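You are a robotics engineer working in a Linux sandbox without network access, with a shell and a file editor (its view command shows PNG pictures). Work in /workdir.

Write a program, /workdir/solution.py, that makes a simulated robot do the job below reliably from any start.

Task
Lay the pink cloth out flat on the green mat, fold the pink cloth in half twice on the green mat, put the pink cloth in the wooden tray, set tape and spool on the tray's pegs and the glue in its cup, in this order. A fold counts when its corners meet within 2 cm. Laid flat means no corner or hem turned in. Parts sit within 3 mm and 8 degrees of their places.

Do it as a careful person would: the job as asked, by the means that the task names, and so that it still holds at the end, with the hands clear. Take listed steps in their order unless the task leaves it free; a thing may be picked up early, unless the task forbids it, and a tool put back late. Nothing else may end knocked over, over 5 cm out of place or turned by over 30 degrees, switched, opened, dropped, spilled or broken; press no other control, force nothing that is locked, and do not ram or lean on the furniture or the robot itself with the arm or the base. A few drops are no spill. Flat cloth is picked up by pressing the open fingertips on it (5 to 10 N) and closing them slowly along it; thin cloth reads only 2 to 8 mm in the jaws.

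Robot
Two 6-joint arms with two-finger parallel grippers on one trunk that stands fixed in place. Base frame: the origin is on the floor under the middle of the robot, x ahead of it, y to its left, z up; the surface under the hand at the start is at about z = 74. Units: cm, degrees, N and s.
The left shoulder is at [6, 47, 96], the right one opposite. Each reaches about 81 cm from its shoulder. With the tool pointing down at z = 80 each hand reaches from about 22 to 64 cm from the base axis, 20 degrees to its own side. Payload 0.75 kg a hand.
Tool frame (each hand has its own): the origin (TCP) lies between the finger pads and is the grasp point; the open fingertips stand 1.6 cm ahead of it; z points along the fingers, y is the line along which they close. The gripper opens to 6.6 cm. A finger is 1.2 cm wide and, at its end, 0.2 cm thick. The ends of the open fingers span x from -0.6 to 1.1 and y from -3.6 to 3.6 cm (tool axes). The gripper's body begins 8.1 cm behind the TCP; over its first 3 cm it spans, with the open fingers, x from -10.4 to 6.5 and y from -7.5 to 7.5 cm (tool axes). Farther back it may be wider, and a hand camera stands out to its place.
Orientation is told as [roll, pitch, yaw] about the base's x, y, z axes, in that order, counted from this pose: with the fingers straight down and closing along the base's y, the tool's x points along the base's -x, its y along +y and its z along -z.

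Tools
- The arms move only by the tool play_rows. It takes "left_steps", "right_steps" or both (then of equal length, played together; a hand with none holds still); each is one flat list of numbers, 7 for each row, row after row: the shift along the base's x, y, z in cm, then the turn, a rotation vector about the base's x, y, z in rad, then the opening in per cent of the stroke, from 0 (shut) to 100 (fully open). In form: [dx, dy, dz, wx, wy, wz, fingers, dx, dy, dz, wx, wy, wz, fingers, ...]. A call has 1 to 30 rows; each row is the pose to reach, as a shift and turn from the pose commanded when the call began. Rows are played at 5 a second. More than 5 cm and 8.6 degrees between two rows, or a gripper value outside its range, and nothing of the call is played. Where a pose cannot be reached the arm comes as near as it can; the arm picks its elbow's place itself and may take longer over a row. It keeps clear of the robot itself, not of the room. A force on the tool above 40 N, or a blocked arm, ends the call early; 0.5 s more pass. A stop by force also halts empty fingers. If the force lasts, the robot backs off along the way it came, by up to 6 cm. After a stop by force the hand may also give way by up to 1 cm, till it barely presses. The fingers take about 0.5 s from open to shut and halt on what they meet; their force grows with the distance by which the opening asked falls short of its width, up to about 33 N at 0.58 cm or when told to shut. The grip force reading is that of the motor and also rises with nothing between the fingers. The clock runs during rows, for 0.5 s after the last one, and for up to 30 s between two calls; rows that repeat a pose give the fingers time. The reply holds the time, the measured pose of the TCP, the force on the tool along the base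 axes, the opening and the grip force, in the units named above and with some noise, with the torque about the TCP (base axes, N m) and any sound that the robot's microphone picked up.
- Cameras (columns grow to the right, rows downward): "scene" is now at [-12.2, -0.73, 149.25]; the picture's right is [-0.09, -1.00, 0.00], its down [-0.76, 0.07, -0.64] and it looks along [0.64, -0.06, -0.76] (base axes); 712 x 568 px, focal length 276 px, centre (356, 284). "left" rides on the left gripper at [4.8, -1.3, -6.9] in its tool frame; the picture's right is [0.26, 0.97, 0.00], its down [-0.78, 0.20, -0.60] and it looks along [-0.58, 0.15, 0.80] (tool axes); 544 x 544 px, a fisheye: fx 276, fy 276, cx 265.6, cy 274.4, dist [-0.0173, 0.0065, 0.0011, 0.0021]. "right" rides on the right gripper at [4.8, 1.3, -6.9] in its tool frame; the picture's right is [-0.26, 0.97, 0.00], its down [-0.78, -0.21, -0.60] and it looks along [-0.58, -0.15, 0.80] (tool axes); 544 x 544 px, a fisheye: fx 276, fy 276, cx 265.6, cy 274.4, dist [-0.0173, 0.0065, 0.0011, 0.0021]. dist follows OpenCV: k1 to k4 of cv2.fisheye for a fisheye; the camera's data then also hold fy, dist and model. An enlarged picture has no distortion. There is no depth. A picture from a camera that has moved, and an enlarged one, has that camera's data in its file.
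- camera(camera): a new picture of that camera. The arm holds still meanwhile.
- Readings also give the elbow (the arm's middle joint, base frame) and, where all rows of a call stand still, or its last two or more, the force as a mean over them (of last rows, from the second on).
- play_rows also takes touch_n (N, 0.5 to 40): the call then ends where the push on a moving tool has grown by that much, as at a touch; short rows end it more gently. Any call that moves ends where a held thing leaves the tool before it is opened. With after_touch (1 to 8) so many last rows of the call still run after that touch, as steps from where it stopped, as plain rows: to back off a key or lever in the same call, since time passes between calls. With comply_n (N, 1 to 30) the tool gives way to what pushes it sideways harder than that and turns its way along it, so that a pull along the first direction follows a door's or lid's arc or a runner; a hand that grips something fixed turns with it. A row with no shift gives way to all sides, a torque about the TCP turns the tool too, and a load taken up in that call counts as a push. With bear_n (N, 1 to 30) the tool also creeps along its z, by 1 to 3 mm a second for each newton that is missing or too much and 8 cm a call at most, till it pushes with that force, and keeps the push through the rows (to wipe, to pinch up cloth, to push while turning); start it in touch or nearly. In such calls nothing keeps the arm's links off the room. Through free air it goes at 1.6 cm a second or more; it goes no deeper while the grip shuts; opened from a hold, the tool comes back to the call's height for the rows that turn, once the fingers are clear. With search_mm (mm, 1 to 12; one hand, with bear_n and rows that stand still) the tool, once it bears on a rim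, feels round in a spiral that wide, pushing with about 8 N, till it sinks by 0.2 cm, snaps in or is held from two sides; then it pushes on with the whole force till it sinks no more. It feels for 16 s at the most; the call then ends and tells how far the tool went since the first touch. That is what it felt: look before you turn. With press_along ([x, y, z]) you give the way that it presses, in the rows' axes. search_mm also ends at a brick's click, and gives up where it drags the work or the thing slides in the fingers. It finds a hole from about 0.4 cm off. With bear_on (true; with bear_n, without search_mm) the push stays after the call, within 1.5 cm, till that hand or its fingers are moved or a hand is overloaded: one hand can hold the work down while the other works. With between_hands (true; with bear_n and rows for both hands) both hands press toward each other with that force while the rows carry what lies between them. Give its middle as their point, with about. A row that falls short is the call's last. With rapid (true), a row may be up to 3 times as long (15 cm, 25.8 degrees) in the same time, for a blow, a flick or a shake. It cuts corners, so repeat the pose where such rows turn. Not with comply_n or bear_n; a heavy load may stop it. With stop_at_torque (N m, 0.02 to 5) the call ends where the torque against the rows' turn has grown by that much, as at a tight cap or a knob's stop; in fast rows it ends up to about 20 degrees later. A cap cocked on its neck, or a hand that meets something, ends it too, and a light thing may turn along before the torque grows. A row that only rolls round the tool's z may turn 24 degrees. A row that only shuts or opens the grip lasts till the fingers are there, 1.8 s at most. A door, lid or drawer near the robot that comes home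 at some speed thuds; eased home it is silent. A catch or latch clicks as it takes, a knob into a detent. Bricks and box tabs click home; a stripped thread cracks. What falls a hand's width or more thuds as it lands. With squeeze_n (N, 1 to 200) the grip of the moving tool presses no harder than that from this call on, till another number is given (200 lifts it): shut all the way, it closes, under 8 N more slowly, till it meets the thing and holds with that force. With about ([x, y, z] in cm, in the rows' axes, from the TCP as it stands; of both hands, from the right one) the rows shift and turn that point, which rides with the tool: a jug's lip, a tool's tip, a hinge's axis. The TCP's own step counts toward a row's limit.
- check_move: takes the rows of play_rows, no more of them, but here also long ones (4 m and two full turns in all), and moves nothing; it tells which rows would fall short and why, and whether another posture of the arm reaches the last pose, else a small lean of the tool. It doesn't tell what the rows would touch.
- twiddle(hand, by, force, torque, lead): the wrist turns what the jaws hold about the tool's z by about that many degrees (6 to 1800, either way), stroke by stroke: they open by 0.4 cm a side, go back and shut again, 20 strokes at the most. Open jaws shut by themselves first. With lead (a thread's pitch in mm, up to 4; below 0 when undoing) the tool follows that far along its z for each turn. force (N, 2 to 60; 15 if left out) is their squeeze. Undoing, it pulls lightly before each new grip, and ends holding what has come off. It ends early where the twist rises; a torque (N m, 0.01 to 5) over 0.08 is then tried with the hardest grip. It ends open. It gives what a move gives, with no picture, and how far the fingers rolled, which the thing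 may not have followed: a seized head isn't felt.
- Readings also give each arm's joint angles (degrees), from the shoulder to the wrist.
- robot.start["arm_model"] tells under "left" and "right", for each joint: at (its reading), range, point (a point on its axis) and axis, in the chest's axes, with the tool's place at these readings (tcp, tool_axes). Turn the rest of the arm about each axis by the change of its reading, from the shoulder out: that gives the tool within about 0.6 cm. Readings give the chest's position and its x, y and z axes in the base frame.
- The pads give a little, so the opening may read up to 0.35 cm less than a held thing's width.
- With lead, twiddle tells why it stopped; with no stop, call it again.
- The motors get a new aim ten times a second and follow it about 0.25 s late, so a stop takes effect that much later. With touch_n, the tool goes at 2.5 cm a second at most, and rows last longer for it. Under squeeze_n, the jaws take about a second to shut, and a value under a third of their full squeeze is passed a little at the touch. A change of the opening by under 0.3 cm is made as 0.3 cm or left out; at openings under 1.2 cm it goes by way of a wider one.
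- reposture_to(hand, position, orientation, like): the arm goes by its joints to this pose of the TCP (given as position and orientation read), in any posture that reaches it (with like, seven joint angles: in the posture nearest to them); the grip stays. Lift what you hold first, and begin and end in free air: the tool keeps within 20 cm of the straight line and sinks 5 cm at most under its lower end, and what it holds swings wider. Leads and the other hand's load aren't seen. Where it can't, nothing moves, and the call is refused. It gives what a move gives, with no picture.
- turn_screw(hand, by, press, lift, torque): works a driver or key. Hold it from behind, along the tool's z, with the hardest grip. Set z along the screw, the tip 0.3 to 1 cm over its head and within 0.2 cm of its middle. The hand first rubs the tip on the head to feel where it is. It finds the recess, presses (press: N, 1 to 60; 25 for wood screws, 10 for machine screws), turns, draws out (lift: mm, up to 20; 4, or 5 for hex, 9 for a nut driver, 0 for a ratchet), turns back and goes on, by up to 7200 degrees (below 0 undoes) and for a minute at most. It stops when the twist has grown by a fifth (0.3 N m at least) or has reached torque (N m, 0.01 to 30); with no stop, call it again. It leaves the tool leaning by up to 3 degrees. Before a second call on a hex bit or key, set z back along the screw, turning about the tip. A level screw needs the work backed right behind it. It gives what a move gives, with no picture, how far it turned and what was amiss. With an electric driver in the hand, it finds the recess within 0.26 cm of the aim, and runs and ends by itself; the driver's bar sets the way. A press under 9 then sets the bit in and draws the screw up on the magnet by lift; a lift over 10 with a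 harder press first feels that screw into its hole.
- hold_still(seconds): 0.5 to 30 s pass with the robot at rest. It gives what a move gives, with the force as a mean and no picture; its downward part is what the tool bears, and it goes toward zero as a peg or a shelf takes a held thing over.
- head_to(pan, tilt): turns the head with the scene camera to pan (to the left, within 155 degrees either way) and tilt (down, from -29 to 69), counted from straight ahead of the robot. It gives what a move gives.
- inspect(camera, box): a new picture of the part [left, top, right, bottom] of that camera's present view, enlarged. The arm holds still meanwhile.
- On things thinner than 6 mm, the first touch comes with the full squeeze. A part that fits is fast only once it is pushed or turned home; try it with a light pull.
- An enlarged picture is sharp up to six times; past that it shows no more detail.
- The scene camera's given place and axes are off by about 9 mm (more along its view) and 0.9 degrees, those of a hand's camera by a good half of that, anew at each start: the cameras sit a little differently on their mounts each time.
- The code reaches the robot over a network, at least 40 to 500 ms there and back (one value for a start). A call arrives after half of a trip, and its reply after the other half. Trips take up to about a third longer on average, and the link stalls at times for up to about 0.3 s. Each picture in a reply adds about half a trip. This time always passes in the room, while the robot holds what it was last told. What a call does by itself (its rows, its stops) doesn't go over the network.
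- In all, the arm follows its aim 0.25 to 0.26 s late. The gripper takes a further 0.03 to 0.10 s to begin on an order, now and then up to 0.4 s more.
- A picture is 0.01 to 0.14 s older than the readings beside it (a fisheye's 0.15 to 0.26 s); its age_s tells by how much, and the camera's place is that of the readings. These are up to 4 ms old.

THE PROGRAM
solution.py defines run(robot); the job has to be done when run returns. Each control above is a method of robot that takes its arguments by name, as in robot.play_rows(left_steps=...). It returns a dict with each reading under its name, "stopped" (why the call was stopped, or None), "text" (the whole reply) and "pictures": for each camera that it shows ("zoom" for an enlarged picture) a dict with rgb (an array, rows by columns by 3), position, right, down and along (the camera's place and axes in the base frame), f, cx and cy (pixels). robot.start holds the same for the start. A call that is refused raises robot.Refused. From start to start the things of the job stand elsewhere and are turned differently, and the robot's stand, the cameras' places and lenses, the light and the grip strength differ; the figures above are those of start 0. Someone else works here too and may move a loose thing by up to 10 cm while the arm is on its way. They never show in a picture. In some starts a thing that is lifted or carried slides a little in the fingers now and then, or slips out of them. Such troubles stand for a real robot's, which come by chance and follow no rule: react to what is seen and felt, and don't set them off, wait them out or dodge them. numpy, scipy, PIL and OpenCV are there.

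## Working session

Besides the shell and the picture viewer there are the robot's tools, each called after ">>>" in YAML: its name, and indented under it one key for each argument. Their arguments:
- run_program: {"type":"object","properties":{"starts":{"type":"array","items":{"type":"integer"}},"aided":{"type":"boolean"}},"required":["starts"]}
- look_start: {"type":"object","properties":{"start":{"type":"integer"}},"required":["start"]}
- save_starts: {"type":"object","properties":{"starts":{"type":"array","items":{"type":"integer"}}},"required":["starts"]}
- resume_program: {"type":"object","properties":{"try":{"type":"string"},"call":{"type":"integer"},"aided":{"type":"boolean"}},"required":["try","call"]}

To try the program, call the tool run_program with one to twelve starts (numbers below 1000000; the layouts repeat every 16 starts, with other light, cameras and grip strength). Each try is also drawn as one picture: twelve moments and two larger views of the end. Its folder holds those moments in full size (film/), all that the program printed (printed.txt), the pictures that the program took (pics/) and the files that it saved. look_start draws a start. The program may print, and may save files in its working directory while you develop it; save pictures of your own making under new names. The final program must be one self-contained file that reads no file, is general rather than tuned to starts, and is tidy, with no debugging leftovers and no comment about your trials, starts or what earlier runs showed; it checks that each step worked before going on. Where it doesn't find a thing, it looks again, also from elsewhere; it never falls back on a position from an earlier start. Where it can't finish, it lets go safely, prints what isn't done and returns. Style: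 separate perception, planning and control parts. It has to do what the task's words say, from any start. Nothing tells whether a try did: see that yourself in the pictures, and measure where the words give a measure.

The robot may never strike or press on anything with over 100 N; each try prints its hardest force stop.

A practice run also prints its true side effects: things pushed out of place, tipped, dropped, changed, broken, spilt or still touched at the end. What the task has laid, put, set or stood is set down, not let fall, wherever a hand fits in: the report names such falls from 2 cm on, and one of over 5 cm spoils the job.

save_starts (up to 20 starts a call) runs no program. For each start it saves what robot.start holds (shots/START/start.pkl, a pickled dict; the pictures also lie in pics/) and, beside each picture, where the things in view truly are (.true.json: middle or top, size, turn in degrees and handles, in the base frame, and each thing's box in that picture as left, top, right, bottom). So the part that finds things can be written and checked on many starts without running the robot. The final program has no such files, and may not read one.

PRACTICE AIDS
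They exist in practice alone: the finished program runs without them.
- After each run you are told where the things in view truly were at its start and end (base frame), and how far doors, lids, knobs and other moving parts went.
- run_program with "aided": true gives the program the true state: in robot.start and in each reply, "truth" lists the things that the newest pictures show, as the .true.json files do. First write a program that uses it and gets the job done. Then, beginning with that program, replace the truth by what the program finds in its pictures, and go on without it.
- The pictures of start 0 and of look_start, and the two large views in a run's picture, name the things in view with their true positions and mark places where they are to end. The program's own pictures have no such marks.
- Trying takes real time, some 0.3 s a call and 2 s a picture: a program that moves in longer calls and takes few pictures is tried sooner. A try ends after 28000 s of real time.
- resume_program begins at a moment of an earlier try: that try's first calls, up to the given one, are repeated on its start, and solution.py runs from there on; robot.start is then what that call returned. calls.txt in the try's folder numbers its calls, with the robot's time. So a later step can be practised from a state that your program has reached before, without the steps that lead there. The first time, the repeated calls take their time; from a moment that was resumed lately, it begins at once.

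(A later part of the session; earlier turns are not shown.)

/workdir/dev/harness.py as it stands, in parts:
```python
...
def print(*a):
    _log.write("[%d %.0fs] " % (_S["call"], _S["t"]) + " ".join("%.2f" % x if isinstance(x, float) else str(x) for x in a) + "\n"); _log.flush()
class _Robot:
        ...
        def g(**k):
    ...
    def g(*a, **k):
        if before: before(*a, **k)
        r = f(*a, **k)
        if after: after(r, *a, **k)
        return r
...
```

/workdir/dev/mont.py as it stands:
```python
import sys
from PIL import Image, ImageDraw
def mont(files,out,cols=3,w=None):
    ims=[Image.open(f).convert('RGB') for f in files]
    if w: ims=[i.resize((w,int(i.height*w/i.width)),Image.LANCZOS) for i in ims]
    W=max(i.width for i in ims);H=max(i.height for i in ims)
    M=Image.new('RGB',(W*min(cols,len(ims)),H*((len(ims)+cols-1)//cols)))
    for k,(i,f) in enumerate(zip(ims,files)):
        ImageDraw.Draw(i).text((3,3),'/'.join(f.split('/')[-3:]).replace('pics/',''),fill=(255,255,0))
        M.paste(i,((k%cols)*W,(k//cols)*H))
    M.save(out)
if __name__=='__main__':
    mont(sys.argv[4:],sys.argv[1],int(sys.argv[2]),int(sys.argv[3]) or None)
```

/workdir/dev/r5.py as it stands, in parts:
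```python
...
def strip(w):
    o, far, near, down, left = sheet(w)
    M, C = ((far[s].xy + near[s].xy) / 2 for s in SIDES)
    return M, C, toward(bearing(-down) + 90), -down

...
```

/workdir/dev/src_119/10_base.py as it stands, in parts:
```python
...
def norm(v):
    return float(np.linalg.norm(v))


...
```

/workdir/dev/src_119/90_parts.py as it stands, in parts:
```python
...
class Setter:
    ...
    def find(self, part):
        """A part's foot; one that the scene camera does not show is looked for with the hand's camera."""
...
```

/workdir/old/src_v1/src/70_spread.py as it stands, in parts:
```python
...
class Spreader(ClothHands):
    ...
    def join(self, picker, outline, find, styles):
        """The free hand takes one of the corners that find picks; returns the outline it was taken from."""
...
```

View /tmp/m.png

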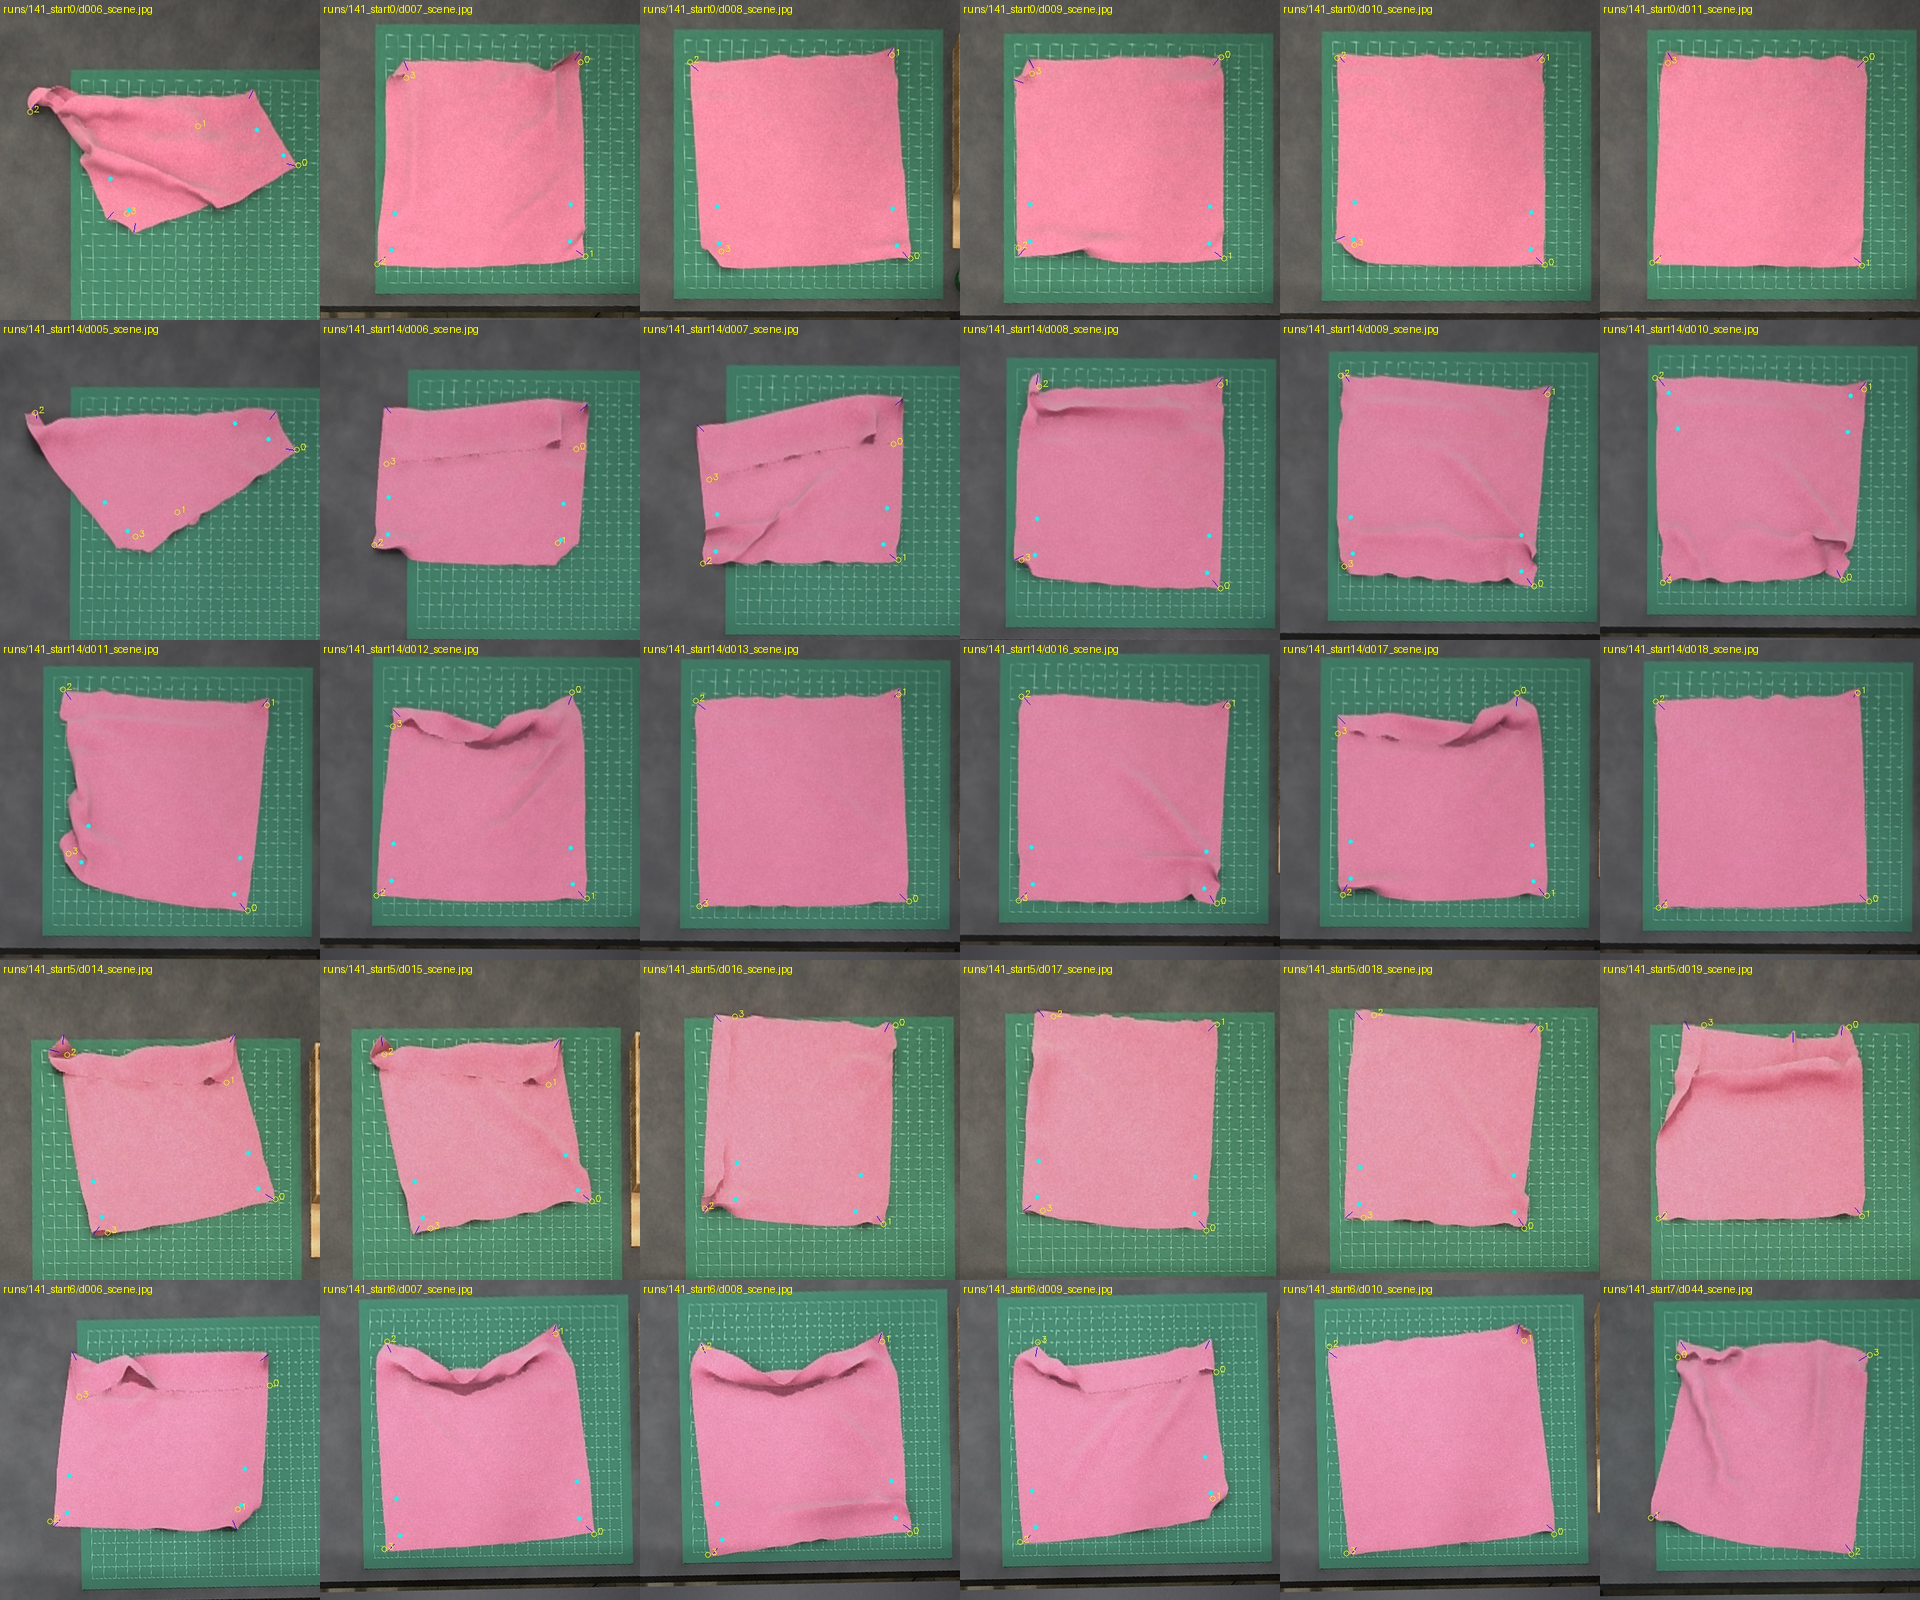

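```bash
cd /workdir; python3 - <<'E'
import re,glob
import numpy as np
rows=[]
for d in sorted(glob.glob('runs/141_start*')):
    buf=[]
    for l in open(d+'/log.txt'):
        x=l.split('] ',1)[-1].strip()
        if x.startswith(('mouth','slid','atcorner')): buf.append(x)
        if x.startswith('take'):
            if x.count("'B")==2:
                sl=[b for b in buf if b.startswith('slid')]
                f=lambda s: re.sub(r'\s+',' ',s.replace('array','').replace('(','').replace(')',''))
                print(d[-7:], x[x.find('->'):], '|', f(sl[0])[:130], '|', ' '.join(f(b)[9:] for b in buf if b.startswith('atcorner'))[:150])
            buf=[]
E
```

```text
_start0 -> True [0.23, 0.11] | slid None ['l', [-0.06, 0.14, 0.21], -38, [-7. , 5.2, 3. ], 'r', [-0.33, -0.24, 0.19], 0, [10.7, 1.5, 0.3]] | ['l', [45.05, 3.89, 0.53], [ 0.02, -0.05, 0.03]] ['r', [ 54.11, -21.7 , 0.58], [-0.23, 0.01, 0.06]]
_start0 -> True [0.15, 0.15] | slid None ['l', [0.28, 0.06, 0.25], -38, [ 6.8, -3.7, -5.4], 'r', [0.02, 0.06, 0.4 ], 36, [ 5.6, 1.9, -6. ]] | ['l', [31.6 , 10.75, 0.72], [0.03, 0.03, 0.29]] ['r', [ 33.08, -19.06, 0.67], [0.02, 0.17, 0.22]]
_start0 -> True [0.19, 0.15] | slid stopped ['l', [1.61, 2.14, 0.26], -38, [ 1.4, -3.2, -0.3], 'r', [ 0.74, -1.3 , 0.33], 22, [-2.6, -0.6, 0. ]] | ['l', [33.44, 6.41, 0.78], [ 0.04, -0.01, 0.33]] ['r', [ 33.09, -24.15, 0.48], [-0.11, 0.03, 0.04]]
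_start0 -> True [0.15, 0.15] | slid None ['l', [0.13, 0.24, 0.27], -38, [ 6.1, -3.7, -5.9], 'r', [ 0.15, -0.04, 0.21], 32, [ 6.8, 0.1, -6.2]] | ['l', [34.58, 8.79, 0.85], [-0.09, -0.07, 0.41]] ['r', [ 34.18, -21.11, 0.62], [-0.06, -0.04, 0.17]]
_start0 -> True [0.15, 0.15] | slid None ['l', [0.12, 0.08, 0.26], -38, [ 5.8, -3.1, -3.6], 'r', [-0.04, 0.05, 0.46], 33, [ 6.6, 1.1, -5.6]] | ['l', [34.38, 8.68, 0.7 ], [-0.08, 0.01, 0.25]] ['r', [ 32.9 , -21.49, 0.54], [0. , 0.17, 0.1 ]]
_start0 -> True [0.15, 0.15] | slid None ['l', [-0.23, 0.01, 0.34], -38, [ 3.2, -1.8, -4.3], 'r', [ 0.12, -0.06, 0.45], 36, [ 6.2, 1.2, -7.1]] | ['l', [32.48, 9.92, 0.77], [ 0.08, -0.04, 0.33]] ['r', [ 32. , -20.48, 0.55], [ 0.05, -0.02, 0.11]]
_start0 -> False [0.19, 0.0] | slid None ['l', [1.47, 1.32, 0.27], -38, [4.7, 5.3, 8.5], 'r', [ 0.41, -0.06, 0.38], 38, [-2.4, -2.5, 3.9]] | ['l', [31.82, 3.58, 0.68], [-0.04, -0.03, 0.25]] ['r', [30.66, -8.91, 0.74], [0.04, 0.11, 0.3 ]]
_start0 -> True [0.23, 0.23] | slid None ['l', [-0.03, 0.19, 0.33], -38, [-3.7, 4.9, 4.3], 'r', [-0.18, -0.21, 0.31], 38, [-3.2, -2.7, 3.1]] | ['l', [30.61, 2.9 , 0.79], [-0.12, -0.06, 0.35]] ['r', [29.4 , -8.74, 0.56], [-0.07, -0.08, 0.06]]
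_start1 -> True [0.15, 0.14] | slid None ['l', [0.44, 0.49, 0.32], -38, [-6.1, 8.9, 9.9], 'r', [-0.04, -0.11, 0.3 ], 18, [ 5.9, 2. , -4.4]] | ['l', [34.91, 7.96, 0.67], [0.22, 0.12, 0.16]] ['r', [ 43.73, -19.63, 0.67], [-0.19, -0.07, 0.18]]
_start1 -> True [0.17, 0.15] | slid None ['l', [0.48, 0.29, 0.37], -38, [ 5.1, -2.2, -4.4], 'r', [ 0.1 , -0.16, 0.39], 38, [ 5.3, 2.5, -5.5]] | ['l', [33.42, 13.2 , 0.65], [ 0.08, -0.17, 0.22]] ['r', [ 33.89, -16.58, 0.58], [-0.06, 0.14, 0.13]]
_start1 -> True [0.14, 0.22] | slid None ['l', [1.21, 1.18, 0.38], -38, [0.7, 7.8, 9.3], 'r', [ 0.13, -0.03, 0.42], 33, [ 5.2, 2.8, -4.6]] | ['l', [31.18, 11.69, 0.51], [-0.17, -0.11, 0.06]] ['r', [ 31.86, -18.7 , 0.53], [-0.15, 0.02, 0.04]]
_start1 -> True [0.34, 0.18] | slid None ['l', [ 0.29, -0.18, 0.49], -38, [-3.9, 4.1, 1.9], 'r', [ 0.3 , -0.03, 0.28], 38, [-3.5, -3.4, 3.5]] | ['l', [31.13, 3.45, 0.81], [-0.12, -0.08, 0.37]] ['r', [30.52, -9.1 , 0.55], [-0.08, 0.05, 0.12]]
start12 -> False [0.15, 0.0] | slid None ['l', [0.38, 0.41, 0.2 ], -28, [ 9.1, -2.3, -5.3], 'r', [ 0.2 , -0.05, 0.39], 18, [ 7.2, 1.6, -3.2]] | ['l', [43.64, 12.64, 0.38], [0.23, 0.13, 0.13]] ['r', [ 42.67, -17.18, 0.65], [-0.01, -0.15, 0.23]]
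start12 -> False [0.15, 0.0] | slid None ['l', [0.07, 0.16, 0.22], -30, [ 7.1, -2.5, -4.8], 'r', [ 0.14, -0.05, 0.36], 31, [ 6.9, 2.2, -2.7]] | ['l', [42.11, 12.31, 0.62], [-0.09, -0.07, 0.37]] ['r', [ 39.61, -15.04, 0.56], [-0.06, -0.05, 0.1 ]]
start12 -> True [0.15, 0.19] | slid None ['l', [0.18, 0.34, 0.2 ], -32, [ 5.8, -2.2, -4.5], 'r', [ 0.09, -0.33, 0.38], 38, [ 6. , 2.1, -4.4]] | ['l', [40.93, 12.45, 0.6 ], [-0.08, -0.06, 0.34]] ['r', [ 38.12, -12.39, 0.64], [0.11, 0.04, 0.19]]
start12 -> True [0.19, 0.15] | slid None ['l', [-0.05, 0.28, 0.26], -38, [-2.9, 3.6, 2.8], 'r', [ 0.08, -0.03, 0.32], 11, [ 8.4, 1.3, -6. ]] | ['l', [33.63, 4.88, 0.62], [0.27, 0.11, 0.11]] ['r', [ 38.48, -23.49, 0.51], [ 0.09, -0.01, 0.06]]
start12 -> False [0.0, 0.0] | slid None ['l', [ 0.33, -0.09, 0.74], 0, [-4.3, 1.2, 2. ], 'r', [ 0.04, -0.09, 0.42], 38, [-4.7, -4.8, 3.3]] | ['l', [57.04, 20.46, 0.99], [ 0.1 , -0.06, 0.74]] ['r', [44.93, -4.44, 0.61], [0.28, 0.06, 0.19]]
start12 -> False [0.15, 0.0] | slid None ['l', [ 0.25, -0.01, 0.35], -1, [13. , -2. , -4.3], 'r', [ 0.17, -0.29, 0.39], 38, [-5.5, -4.4, 3.6]] | ['l', [53.87, 20.32, 0.77], [0.15, 0.1 , 0.53]] ['r', [43.89, -4.36, 0.3 ], [ 0.01, -0.22, -0.17]]
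start12 -> False [0.15, 0.0] | slid None ['l', [-0.13, 0.14, 0.16], -1, [13.5, -2.9, -4.7], 'r', [ 0.32, -0.15, 0.21], 38, [-4.7, -5.4, 4.8]] | ['l', [53.77, 20.49, 0.61], [0.27, 0.11, 0.36]] ['r', [43.27, -3.38, 0.54], [ 0.44, -0.33, 0.09]]
start14 -> False [0.0, 0.18] | slid None ['l', [0.11, 0.17, 0.22], -30, [ 7.5, -1.4, -5.9], 'r', [-0.01, -0.29, 0.2 ], 37, [ 6.7, 2.6, -6.2]] | ['l', [42.96, 15.56, 0.56], [-0.1 , -0.08, 0.31]] ['r', [ 41.98, -13.85, 0.78], [0.04, 0.11, 0.35]]
start14 -> True [0.22, 0.18] | slid None ['l', [0.18, 0.2 , 0.21], -32, [ 6. , -2. , -4.8], 'r', [ 0.03, -0.18, 0.36], 38, [ 6. , 1.9, -4.4]] | ['l', [39.35, 14.22, 0.52], [-0.08, -0.09, 0.3 ]] ['r', [ 40.57, -13.77, 0.92], [0.03, 0.13, 0.48]]
start14 -> False [0.16, 0.0] | slid None ['l', [0.18, 0.13, 0.2 ], -38, [ 5.2, -3.7, -5.2], 'r', [-0.01, -0.1 , 0.34], 33, [ 5.9, 1.9, -6.4]] | ['l', [37.83, 8.85, 0.83], [0.07, 0.02, 0.4 ]] ['r', [ 34.63, -21.25, 0.61], [ 0.03, -0.03, 0.18]]
start14 -> False [0.0, 0.0] | slid None ['l', [ 0.39, -0.09, 0.54], -38, [-3.3, 2.6, 2.9], 'r', [ 0.13, -0.04, 0.41], 33, [ 5.4, 1.5, -6.1]] | ['l', [36.31, 8.14, 0.67], [-0.09, 0.02, 0.22]] ['r', [ 33.56, -20.14, 0.41], [-0.11, 0.08, -0.02]]
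start14 -> True [0.16, 0.14] | slid None ['l', [0.36, 0.02, 0.7 ], -29, [ 0.6, -0.7, -1.4], 'r', [ 0.2 , -0.02, 0.26], 23, [10.1, 1.7, -3.1]] | ['l', [63.32, 8.75, 0.53], [-0.13, 0.12, 0.1 ]] ['r', [ 63.23, -21.88, 0.47], [ 0.12, -0.02, 0.01]]
start14 -> True [0.16, 0.16] | slid None ['l', [0.43, 0.08, 0.3 ], -31, [ 7.3, -3. , -2.4], 'r', [ 0.09, -0.2 , 0.3 ], 38, [ 5.8, 2.2, -6.2]] | ['l', [37.51, 6.76, 0.9 ], [-0.03, 0. , 0.45]] ['r', [ 32.27, -19.62, 0.74], [-0.09, 0.09, 0.25]]
start14 -> True [0.16, 0.13] | slid None ['l', [0.15, 0.15, 0.27], -38, [ 4.4, -3. , -4.5], 'r', [0.07, 0.11, 0.37], 31, [ 5.7, 1.5, -5.4]] | ['l', [33.02, 9.36, 0.63], [ 0.04, -0.01, 0.17]] ['r', [ 32.18, -21.28, 0.53], [-0.14, -0.08, 0.1 ]]
start14 -> False [0.16, 0.0] | slid None ['l', [ 0.5 , -0.25, 0.65], -38, [-3. , 3.2, 3.1], 'r', [-0.08, -0.02, 0.35], 28, [ 5.4, 1.3, -5.6]] | ['l', [31.66, 6.94, 0.59], [ 0.13, -0.12, 0.14]] ['r', [ 32. , -23.43, 0.5 ], [-0.13, 0.12, 0.07]]
start14 -> True [0.14, 0.16] | slid None ['l', [-0.02, 0.01, 0.38], -38, [-3.5, 3. , 2.8], 'r', [ 0.02, -0.09, 0.44], 36, [ 5.1, 1.2, -6.5]] | ['l', [31.79, 6.62, 0.68], [-0.04, -0.19, 0.26]] ['r', [ 31.17, -21.95, 0.5 ], [0.04, 0.11, 0.05]]
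start14 -> True [0.14, 0.16] | slid None ['l', [ 0.03, -0.13, 0.25], -38, [ 1. , -1.3, 2.4], 'r', [ 0.17, -0.02, 0.36], 28, [ 5.6, 1. , -5.7]] | ['l', [33.53, 6.93, 0.82], [ 0.03, -0.15, 0.38]] ['r', [ 32.82, -23.36, 0.46], [-0.12, -0.03, 0.03]]
start14 -> True [0.16, 0.14] | slid None ['l', [ 0.3 , -0.09, 0.51], -38, [-2. , 2.3, 2.1], 'r', [ 0.03, -0.07, 0.41], 29, [ 5.9, 1.3, -5.7]] | ['l', [31.51, 7.47, 0.7 ], [-0.1 , -0.12, 0.27]] ['r', [ 32.23, -22.83, 0.58], [-0.09, 0.1 , 0.16]]
start14 -> True [0.2, 0.18] | slid None ['l', [-0.15, 0.21, 0.21], -38, [ 4.7, -3. , -4.5], 'r', [ 0. , -0.07, 0.25], 38, [-4.3, -3.9, 3.4]] | ['l', [31.75, 3.81, 0.7 ], [ 0.08, -0.02, 0.25]] ['r', [30.37, -8.62, 0.79], [0.02, 0.2 , 0.29]]
start14 -> True [0.18, 0.34] | slid None ['l', [0.39, 0.64, 0.2 ], -38, [-4.2, 8.8, 7.7], 'r', [0.26, 0.15, 0.23], 38, [-3.8, -3.3, 3.1]] | ['l', [30.56, 2.81, 0.8 ], [-0.06, -0.02, 0.36]] ['r', [29.37, -8.62, 0.57], [-0.11, -0.09, 0.04]]
start14 -> False [0.22, 0.0] | slid None ['l', [0.2 , 0.14, 0.23], -38, [-3.7, 4.5, 4.1], 'r', [ 0.02, -0.06, 0.31], 38, [ 5.5, 3.7, -5.5]] | ['l', [31.03, 2.49, 0.78], [ 0.04, -0.09, 0.35]] ['r', [30.23, -8.9 , 0.46], [-0.02, 0.06, 0.03]]
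start15 -> True [0.18, 0.18] | slid None ['l', [0.01, 0.12, 0.21], -32, [ 7.7, -2.9, -5.2], 'r', [ 0.05, -0.06, 0.24], 38, [ 5.8, 1.9, -4.7]] | ['l', [41.11, 14.24, 0.75], [-0.08, -0.11, 0.32]] ['r', [ 42.06, -14.76, 0.76], [-0.06, 0.09, 0.33]]
_start2 -> True [0.17, 0.22] | slid None ['l', [0.44, 0.37, 0.31], -38, [-4.9, 7.9, 6.7], 'r', [ 0.82, -1.52, 0.26], 0, [17.1, -1.2, -0.4]] | ['l', [34.73, 3.29, 0.56], [-0.04, 0.01, 0.13]] ['r', [ 54.88, -18.67, 0.47], [-0.1 , -0.11, 0.03]]
_start2 -> True [0.15, 0.14] | slid stopped ['l', [1.33, 1.94, 0.29], -38, [ 1.5, -2. , -1.1], 'r', [ 0.55, -1.17, 0.26], 15, [-0.4, 0.8, 0.9]] | ['l', [34.74, 5.06, 0.57], [-0.44, -0.11, 0.13]] ['r', [ 38.92, -24.95, 0.66], [-0.15, -0.06, 0.16]]
_start2 -> True [0.17, 0.15] | slid None ['l', [-0.02, 0.09, 0.33], -38, [-3.7, 5.1, 3. ], 'r', [-0.09, -0.15, 0.28], 27, [ 6.2, -0.1, -5.9]] | ['l', [31.07, 7.5 , 0.62], [ 0.08, -0.21, 0.2 ]] ['r', [ 33.69, -22.44, 0.43], [-0.08, 0.05, -0.01]]
_start2 -> True [0.21, 0.2] | slid None ['l', [ 0.11, -0.02, 0.43], -38, [-2.8, 3.9, 3. ], 'r', [ 0.03, -0.1 , 0.23], 38, [-4.2, -4.2, 3.4]] | ['l', [31.8 , 3.98, 0.75], [-0.12, -0.07, 0.32]] ['r', [30.91, -8.78, 0.56], [ 0.06, -0.04, 0.05]]
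_start3 -> True [0.16, 0.14] | slid None ['l', [0.49, 0.47, 0.32], -38, [-3.1, 3.8, 3.2], 'r', [ 0.03, -0.18, 0. ], 1, [10.6, 1.9, -4.2]] | ['l', [40.98, 7.95, 0.57], [0.14, 0.08, 0.13]] ['r', [ 50.29, -20.51, 0.89], [-0.11, 0.08, 0.45]]
_start5 -> False [0.19, 0.0] | slid None ['l', [-0.19, 0.08, 0.32], -38, [-4.5, 3.5, 3.3], 'r', [0.01, 0.01, 0.17], 13, [ 7.2, 2.6, -5. ]] | ['l', [35.7 , 6.49, 0.57], [0.24, 0.21, 0.07]] ['r', [ 40.48, -20.05, 0.64], [ 0.18, -0.02, 0.13]]
_start5 -> True [0.19, 0.16] | slid None ['l', [0.11, 0.04, 0.28], -38, [-4.4, 4.5, 2.7], 'r', [ 0.04, -0.04, 0.18], 12, [ 6.8, 3.5, -4.2]] | ['l', [33.78, 6.19, 0.61], [ 0.19, -0.01, 0.1 ]] ['r', [ 38.31, -19.78, 0.65], [0.09, 0. , 0.14]]
_start5 -> True [0.19, 0.16] | slid None ['l', [0.1 , 0.19, 0.24], -35, [ 5.7, -1.8, -6.1], 'r', [0.21, 0.04, 0.41], 38, [-3.8, -2.7, 2.9]] | ['l', [35.51, 12.93, 0.7 ], [-0.06, -0.04, 0.25]] ['r', [ 32.49, -13.02, 0.55], [-0.06, 0.06, 0.05]]
_start5 -> False [0.19, 0.0] | slid None ['l', [0.08, 0.14, 0.24], -37, [ 6.6, -3. , -5.6], 'r', [ 0.1 , -0.03, 0.37], 38, [ 4.5, 2. , -5.1]] | ['l', [34.41, 13. , 0.68], [ 0.01, -0.07, 0.23]] ['r', [ 31.68, -13.42, 0.53], [ 0.01, -0.01, 0.07]]
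_start5 -> True [0.19, 0.13] | slid None ['l', [0.08, 0.04, 0.33], -38, [ 5.5, -3.8, -7. ], 'r', [ 0. , -0.13, 0.26], 38, [ 5.2, 1.9, -5. ]] | ['l', [32.35, 13.22, 0.56], [-0.08, -0.06, 0.13]] ['r', [ 31.04, -12.73, 0.62], [-0.09, 0.08, 0.19]]
_start6 -> True [0.13, 0.13] | slid None ['l', [0.2 , 0.31, 0.34], -29, [ 6.7, -1.1, -3.3], 'r', [ 0.27, -0.15, 0.28], 38, [ 5.5, 2.4, -5.9]] | ['l', [38.64, 16.12, 0.59], [-0.12, -0.14, 0.34]] ['r', [ 39.81, -13.57, 0.61], [0.01, 0.16, 0.19]]
_start6 -> False [0.0, 0.16] | slid stopped ['l', [1.63, 2.07, 0.34], -38, [-0.7, -1. , 1.4], 'r', [ 0.38, -0.83, 0.37], 27, [-3.4, -1.2, 1. ]] | ['l', [31.33, 7.42, 0.65], [-0.1 , -0.19, 0.21]] ['r', [ 34.02, -22.32, 0.49], [-0.26, 0.03, 0.06]]
_start6 -> True [0.16, 0.2] | slid None ['l', [0.27, 0.4 , 0.26], -38, [-5.4, 8.3, 8.5], 'r', [ 0.12, -0.09, 0.49], 25, [ 6. , 1.4, -4.9]] | ['l', [29.79, 7.1 , 0.5 ], [ 0.08, 0. , -0.01]] ['r', [ 33.29, -22.06, 0.48], [-0.2 , 0.08, 0.06]]
_start6 -> True [0.16, 0.15] | slid None ['l', [0.04, 0.12, 0.4 ], -38, [-2.4, 4.2, 3.8], 'r', [-0.01, 0.01, 0.44], 20, [ 6.1, 1.5, -5.3]] | ['l', [32.22, 7.88, 0.73], [-0.24, -0.2 , 0.29]] ['r', [ 37.76, -21.85, 0.66], [-0.21, 0.01, 0.21]]
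_start6 -> True [0.16, 0.13] | slid None ['l', [0.13, 0.11, 0.31], -38, [-2.3, 2.7, 4.2], 'r', [0.1 , 0.02, 0.39], 23, [ 6. , 0.3, -5.3]] | ['l', [30.76, 6.77, 0.42], [-0.1 , 0.13, -0.09]] ['r', [ 33.76, -23.38, 0.49], [-0.22, 0.01, 0.04]]
_start6 -> True [0.18, 1.02] | slid None ['l', [0.19, 0.22, 0.29], -36, [ 5.6, -3.7, -3. ], 'r', [ 0.04, -0.15, 0.3 ], 38, [-3.5, -4.5, 3.7]] | ['l', [33.15, 5.24, 0.86], [-0.09, -0.08, 0.43]] ['r', [30.9 , -7.22, 0.68], [0.03, 0.05, 0.19]]
_start7 -> True [0.18, 0.18] | slid None ['l', [-0. , -0.01, 0.32], -29, [ 5.4, -1.5, -5.9], 'r', [ 0.24, -0.07, 0.41], 38, [-4.2, -3.5, 3.6]] | ['l', [35.3 , 17.49, 0.36], [-0.08, -0.06, 0.13]] ['r', [ 32.83, -12.17, 0.63], [0.09, 0.12, 0.14]]
_start7 -> True [0.18, 0.16] | slid None ['l', [-0.03, 0.06, 0.31], -38, [-3.3, 4.4, 3.5], 'r', [ 0.03, -0.07, 0.34], 26, [ 5.5, 0.5, -5. ]] | ['l', [30.81, 7.58, 0.45], [-0.26, 0.09, -0.05]] ['r', [ 32.92, -22.85, 0.31], [ 0.05, -0.16, -0.14]]
_start7 -> True [0.21, 0.18] | slid None ['l', [ 0.4 , -0.22, 0.64], -38, [-3. , 3.5, 2.6], 'r', [0.23, 0. , 0.41], 38, [-2.2, -2.2, 1. ]] | ['l', [31.6 , 3.56, 0.73], [ 0.09, -0.1 , 0.29]] ['r', [30.92, -9.03, 0.63], [-0.03, -0.07, 0.14]]
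_start7 -> True [0.16, 0.18] | slid None ['l', [0.7 , 0.6 , 0.23], -38, [-4.3, 6.2, 6. ], 'r', [ 0.39, -0.5 , 0.22], 15, [ 8.4, -0.5, -3.9]] | ['l', [36.34, 4.99, 0.5 ], [-0.17, 0.14, 0.07]] ['r', [ 43.87, -18.42, 0.96], [0.26, 0.03, 0.51]]
_start7 -> True [0.13, 0.18] | slid None ['l', [0.05, 0.08, 0.44], -38, [-4.6, 3.1, 4.3], 'r', [ 0.05, -0.19, 0.41], 25, [ 5.1, 0.5, -5.6]] | ['l', [34.83, 5.1 , 0.62], [-0.25, -0.13, 0.17]] ['r', [ 35.62, -20.27, 0.65], [-0.11, 0.21, 0.21]]
_start9 -> True [0.15, 0.15] | slid None ['l', [0.35, 0.51, 0.25], -5, [10.2, -0.4, -3.9], 'r', [-0.07, -0.01, 0.31], 38, [-6. , -4.6, 3.7]] | ['l', [48.65, 21.22, 0.68], [ 0.06, -0.05, 0.43]] ['r', [40.23, -7.64, 0.74], [0.09, 0.04, 0.32]]
_start9 -> True [0.15, 0.19] | slid None ['l', [0.05, 0.06, 0.34], -38, [ 4.5, -2.2, -5.1], 'r', [ 0.07, -0.05, 0.31], 36, [ 5.5, 2. , -4.8]] | ['l', [33.18, 12.47, 0.67], [-0.1 , -0.1 , 0.22]] ['r', [ 33.39, -17.28, 0.57], [-0.1 , -0.01, 0.13]]
_start9 -> True [0.15, 0.15] | slid None ['l', [0.26, 0.25, 0.34], -38, [ 6. , -1.2, -5.9], 'r', [ 0.14, -0.06, 0.32], 38, [ 5.3, 1.9, -5.7]] | ['l', [30.16, 14.15, 0.62], [-0.03, -0.07, 0.18]] ['r', [ 30.12, -16.26, 0.63], [-0.07, 0.01, 0.2 ]]
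_start9 -> True [0.19, 0.22] | slid None ['l', [0.26, 0.17, 0.33], -38, [0.5, 0.8, 2.3], 'r', [ 0.05, -0.05, 0.3 ], 38, [-3.7, -3.3, 3.3]] | ['l', [31. , 3.85, 0.75], [-0.03, -0.05, 0.3 ]] ['r', [29.92, -8.63, 0.66], [-0.02, 0.02, 0.15]]
```

```bash
cd /workdir; cat > dev/moved.py <<'E'
import re,glob,sys,ast
import numpy as np
np.set_printoptions(precision=1,suppress=True,linewidth=200)
for d in sorted(glob.glob('runs/%s_start*'%sys.argv[1])):
    last=None; L=open(d+'/log.txt').read().split('\n')
    for i,l in enumerate(L):
        x=l.split('] ',1)[-1].strip()
        if x.startswith('calibrated'): sh=np.array([float(v) for v in re.findall(r'\) \[([^\]]*)\]',x)[0].split()]) if re.findall(r'\) \[([^\]]*)\]',x) else 0
        if x.startswith('look') and '[[' in x: last=np.array(ast.literal_eval(x[x.index('[['):x.index(']]')+2]))[:,:2]+sh
        if x.startswith('take') and last is not None: before=last; tk=x
        if x.startswith('HELD shut'):
            v=[np.array([float(u) for u in g.replace(',',' ').split()]) for g in re.findall(r'\[([^\]]*)\]',x)]
            strip=abs(v[2][1]-v[3][1])<22
            near=[v[2]+v[0],(v[2] if strip else v[3])+v[1]]; far=v[4:6]
            mv=lambda p: p[:2]-before[np.linalg.norm(before-p[:2],axis=1).argmin()]
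            print(d[-7:],'strip' if strip else 'open ','near L',mv(near[0]),'R',mv(near[1]),'far L',mv(far[0]),'R',mv(far[1]),'z',near[0][2].round(1),near[1][2].round(1),'tails',v[0][:2],v[1][:2], re.findall(r"'B[^']*'",tk))
E
python3 dev/moved.py 141; ls runs/119_start10 | head -50 | tr '\n' ' '
```

```text
_start0 open  near L [-0.3 -1.2] R [-1.6  3.1] far L [-0.4 -0.8] R [-2.  -1.4] z 2.3 0.8 tails [-1.8  1.9] [-3.3  0. ] ["'B-45/-2'", "'B+45/-1'"]
_start0 strip near L [-0.8 -2.1] R [-1.6 -2.3] far L [-0.1 -0. ] R [-1.1 -0.5] z 1.2 2.7 tails [-2.3  1.1] [-3.1  0.9] ["'B-45/-2'", "'B+36/-5'"]
_start1 open  near L [-0.1 -1.7] R [-0.1  1.8] far L [ 0.  -1.2] R [-3.  -1.8] z 1.6 2.3 tails [-1.8  1.6] [-1.5 -1.1] ["'B-45/2'", "'B+36/3'"]
_start1 strip near L [-0.2 -0.8] R [0.3 0.4] far L [-1.7 -0. ] R [-1.5  0.9] z 0.7 2.4 tails [-1.6  2.9] [-1.   2.1] ["'B-45/-1'", "'B+45/-1'"]
start14 open  near L [-0.1 -1.3] R [-2.   2.7] far L [-0.  -0.6] R [-2.1 -1.6] z 2.6 1.5 tails [-1.8  1.9] [-3.4 -0.6] ["'B-45/0'", "'B+45/2'"]
start14 strip near L [-4.6 -1.3] R [-4.6 -2.3] far L [-5.3  2.7] R [-5.1  2.2] z 0.3 1.5 tails [-6.4  1.6] [-6.4  0.6] ["'B-45/-5'", "'B+36/-4'"]
start14 strip near L [-4.2 -0.3] R [-4.2 -0.9] far L [-4.  -0.1] R [-4.6 -0.1] z 0.2 1.1 tails [-5.2  2.8] [-5.1  2.2] ["'B-45/0'", "'B+36/-2'"]
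_start2 open  near L [-1.1 -1.8] R [-1.4  1.4] far L [-0.7  0.5] R [-0.5 -0.3] z 1.8 1.9 tails [-2.5  1.5] [-2.8 -1.7] ["'B-45/2'", "'B+45/3'"]
_start2 strip near L [-1.5 -0.8] R [-1.9 -0.8] far L [-1.4  0.2] R [-1.9 -1. ] z 1.5 2.5 tails [-2.8  2.5] [-3.2  2.5] ["'B-45/-3'", "'B+36/-3'"]
_start6 open  near L [ 0.  -1.5] R [-1.4  3.7] far L [-0.2 -0.6] R [-2.3 -1.2] z 2.4 0.4 tails [-2.   1.9] [-3.1  0.6] ["'B-36/6'", "'B+45/6'"]
_start6 strip near L [-0.6  0.1] R [-2.1 -0.8] far L [-0.5 -0.2] R [-1.7  0.8] z 1.4 1.7 tails [-1.6  2.9] [-3.1  2. ] ["'B-45/-9'", "'B+36/-7'"]
_start7 open  near L [ 0.  -1.4] R [-1.4  1.8] far L [0. 0.] R [-1.9 -0.7] z 2.5 0.6 tails [-1.7  1.7] [-3.2 -1.3] ["'B-36/3'", "'B+45/4'"]
_start7 strip near L [0.3 0. ] R [-1.  -0.7] far L [-1.4 -0.6] R [-1.6 -0.2] z 2.7 2.6 tails [-1.2  2.4] [-2.5  1.7] ["'B-45/-3'", "'B+36/-3'"]
_start9 open  near L [ 0.2 -1.3] R [-0.5  1.1] far L [ 0.  -0.2] R [-0.8 -0.7] z 2.4 2.0 tails [-1.2  2. ] [-2.1 -1.5] ["'B-45/-1'", "'B+45/0'"]
_start9 strip near L [-0.9 -1. ] R [-0.4 -0.7] far L [-0.9 -0.7] R [-2.7  0.8] z 2.3 3.0 tails [-2.2  2.3] [-1.7  2.6] ["'B-45/-2'", "'B+36/-2'"]
calls.txt d001_scene.jpg d002_mouth_l.jpg d003_scene.jpg d004_mouth_l.jpg d005_scene.jpg d006_mouth_l.jpg d007_scene.jpg d008_mouth_r.jpg d009_scene.jpg d010_mouth_r.jpg d011_scene.jpg d012_scene.jpg d013_mouth_l.jpg d014_mouth_r.jpg d015_scene.jpg d016_mouth_l.jpg d017_mouth_r.jpg d018_scene.jpg d019_mouth_l.jpg d020_mouth_r.jpg d021_scene.jpg d022_mouth_l.jpg d023_mouth_r.jpg d024_scene.jpg d025_scene.jpg d026_mouth_l.jpg d027_mouth_r.jpg d028_scene.jpg d029_zoom.jpg d030_zoom.jpg d031_scene.jpg d032_scene.jpg d033_mouth_l.jpg d034_scene.jpg d035_mouth_r.jpg d036_scene.jpg d037_zoom.jpg d038_scene.jpg d039_scene.jpg d040_mouth_r.jpg d041_scene.jpg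 film film.png log.txt pics printed.txt solution.py state.pkl 
```

```bash
cd /workdir; R=runs/141_start; python3 dev/mont.py /tmp/m.png 3 640 ${R}0/d013_shut.jpg ${R}1/d018_shut.jpg ${R}6/d012_shut.jpg ${R}7/d008_shut.jpg ${R}9/d013_shut.jpg ${R}14/d020_shut.jpg ${R}14/d027_shut.jpg ${R}0/d021_shut.jpg ${R}1/d025_shut.jpg
```

```text
(no output)
```

View /tmp/m.png

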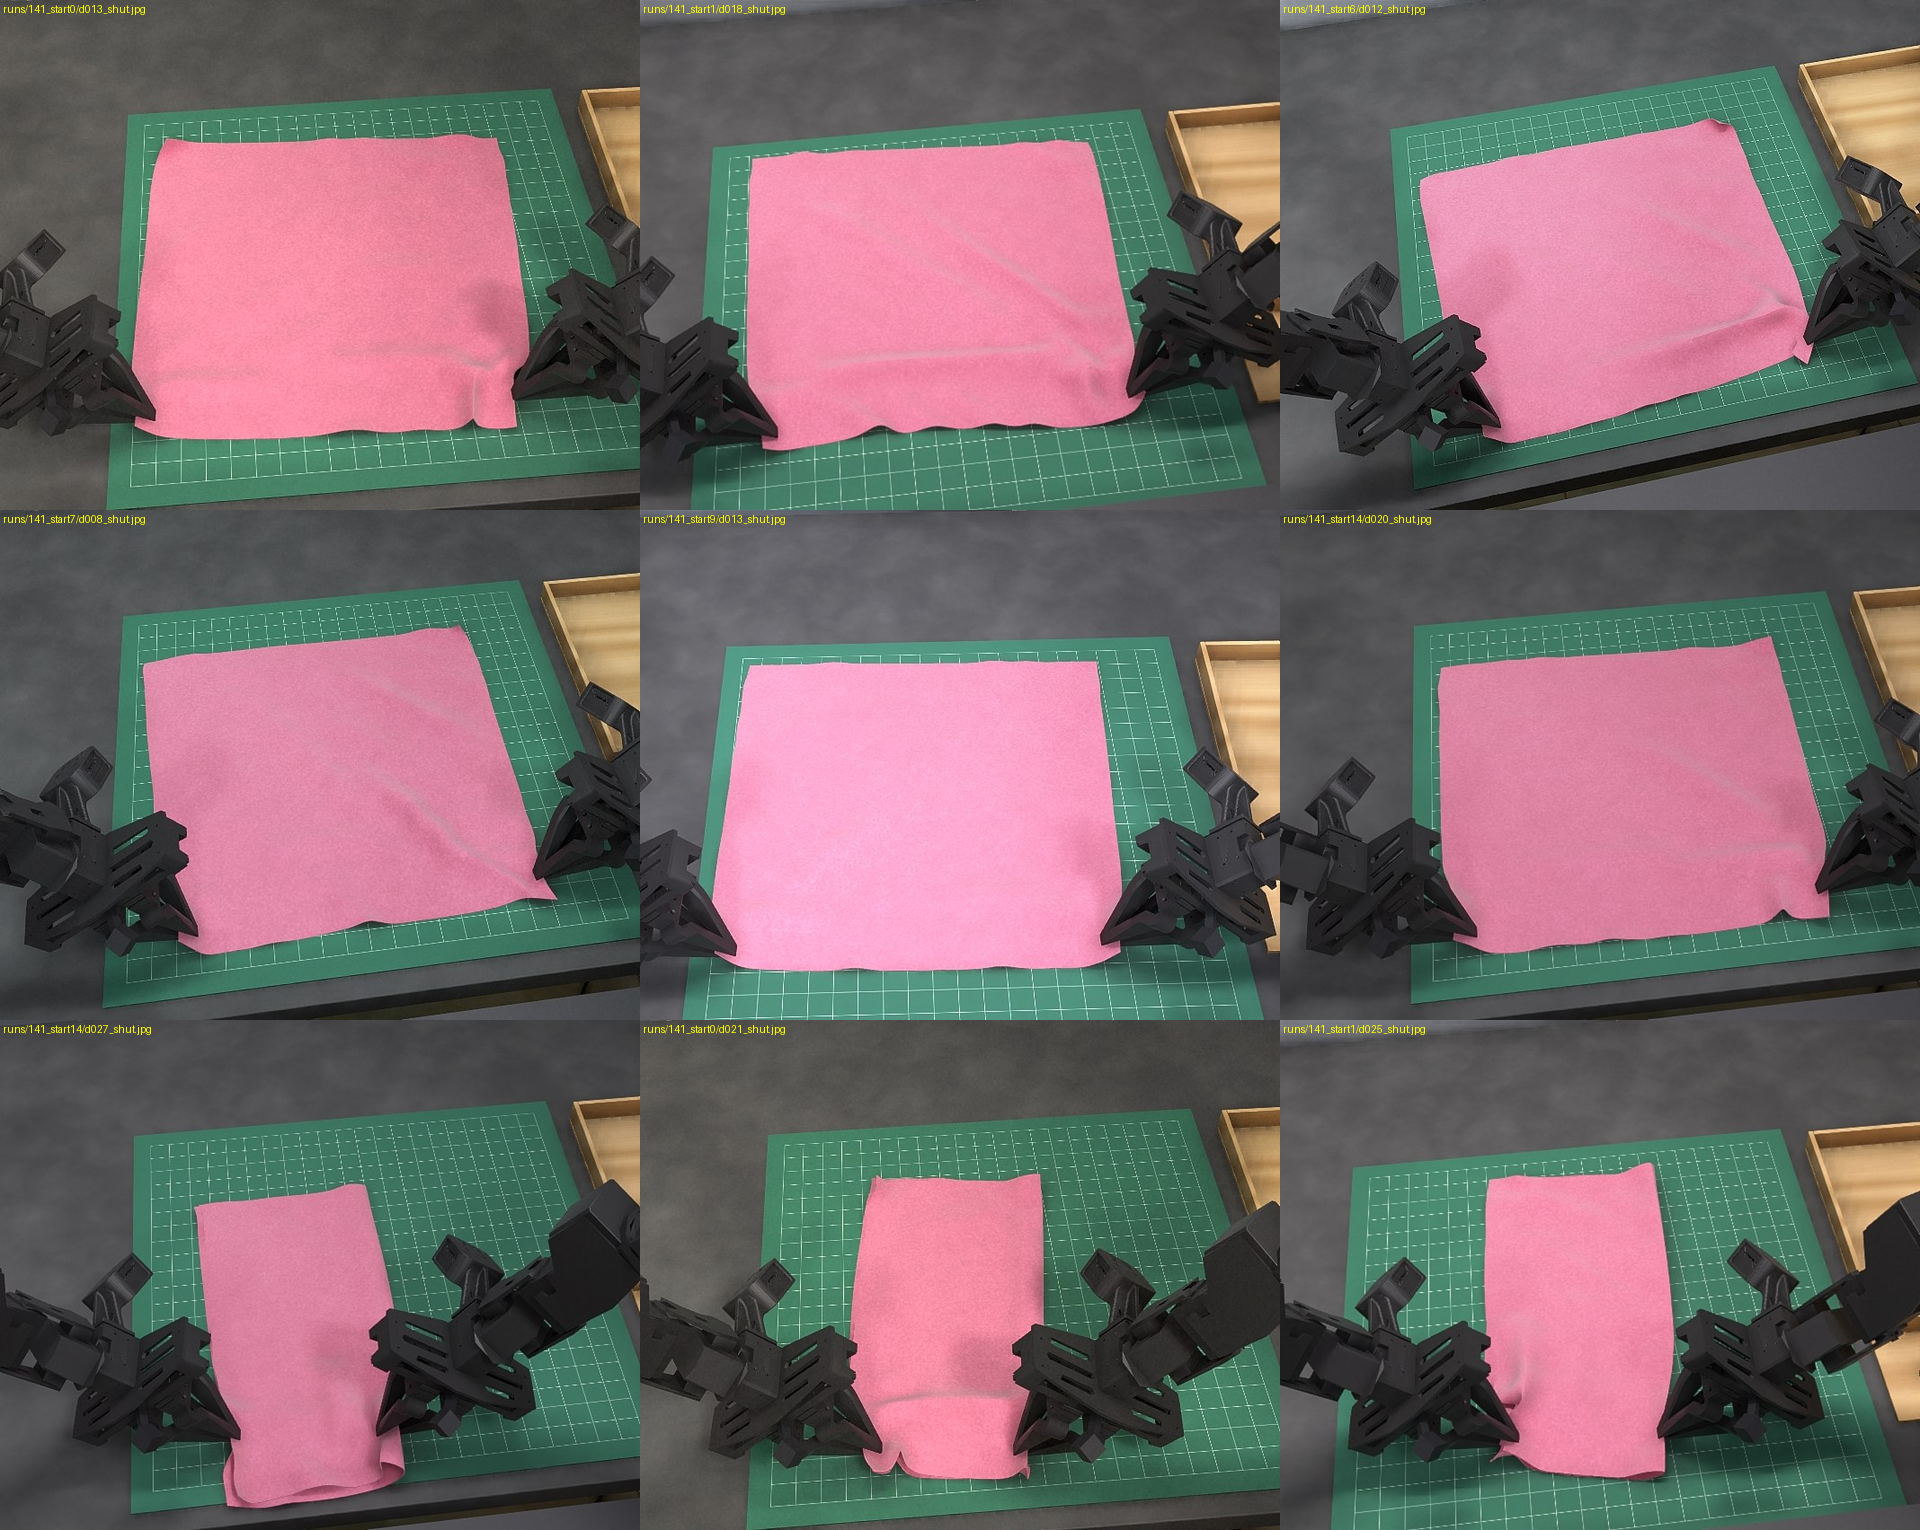

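```bash
cd /workdir; f=""; for s in 10 11 13 14 4 6 8 15; do x=$(grep -A8 "STAGE fold_once" runs/119_start$s/log.txt | grep mouth | head -1 | grep -o "d[0-9]*_mouth_[lr].jpg"); for y in $x; do f="$f runs/119_start$s/$y"; done; grep -A12 "STAGE fold_once" runs/119_start$s/log.txt | grep vary | head -1; done; python3 dev/mont.py /tmp/m.png 6 300 $f
```

```text
[196 492s]      vary {'ARCH_BERTH': 8.0, 'ARCH_INSET': 2.4, 'ARCH_WIDTH': 2.4, 'SKIM': 0.1}
[154 425s]      vary {'ARCH_BERTH': 8.0, 'ARCH_INSET': 1.5, 'ARCH_WIDTH': 2.4, 'SKIM': 0.1}
[117 276s]      vary {'ARCH_BERTH': 5.5, 'ARCH_INSET': 2.4, 'ARCH_WIDTH': 2.4, 'SKIM': 0.1}
[268 694s]      vary {'ARCH_BERTH': 5.5, 'ARCH_INSET': 1.5, 'ARCH_WIDTH': 3.4, 'SKIM': -0.15}
[102 229s]      vary {'ARCH_BERTH': 5.5, 'ARCH_INSET': 2.4, 'ARCH_WIDTH': 3.4, 'SKIM': 0.1}
[231 617s]      vary {'ARCH_BERTH': 5.5, 'ARCH_INSET': 2.4, 'ARCH_WIDTH': 3.4, 'SKIM': 0.1}
[102 238s]      vary {'ARCH_BERTH': 5.5, 'ARCH_INSET': 2.4, 'ARCH_WIDTH': 3.4, 'SKIM': 0.1}
[254 688s]      vary {'ARCH_BERTH': 5.5, 'ARCH_INSET': 2.4, 'ARCH_WIDTH': 2.4, 'SKIM': 0.1}
```

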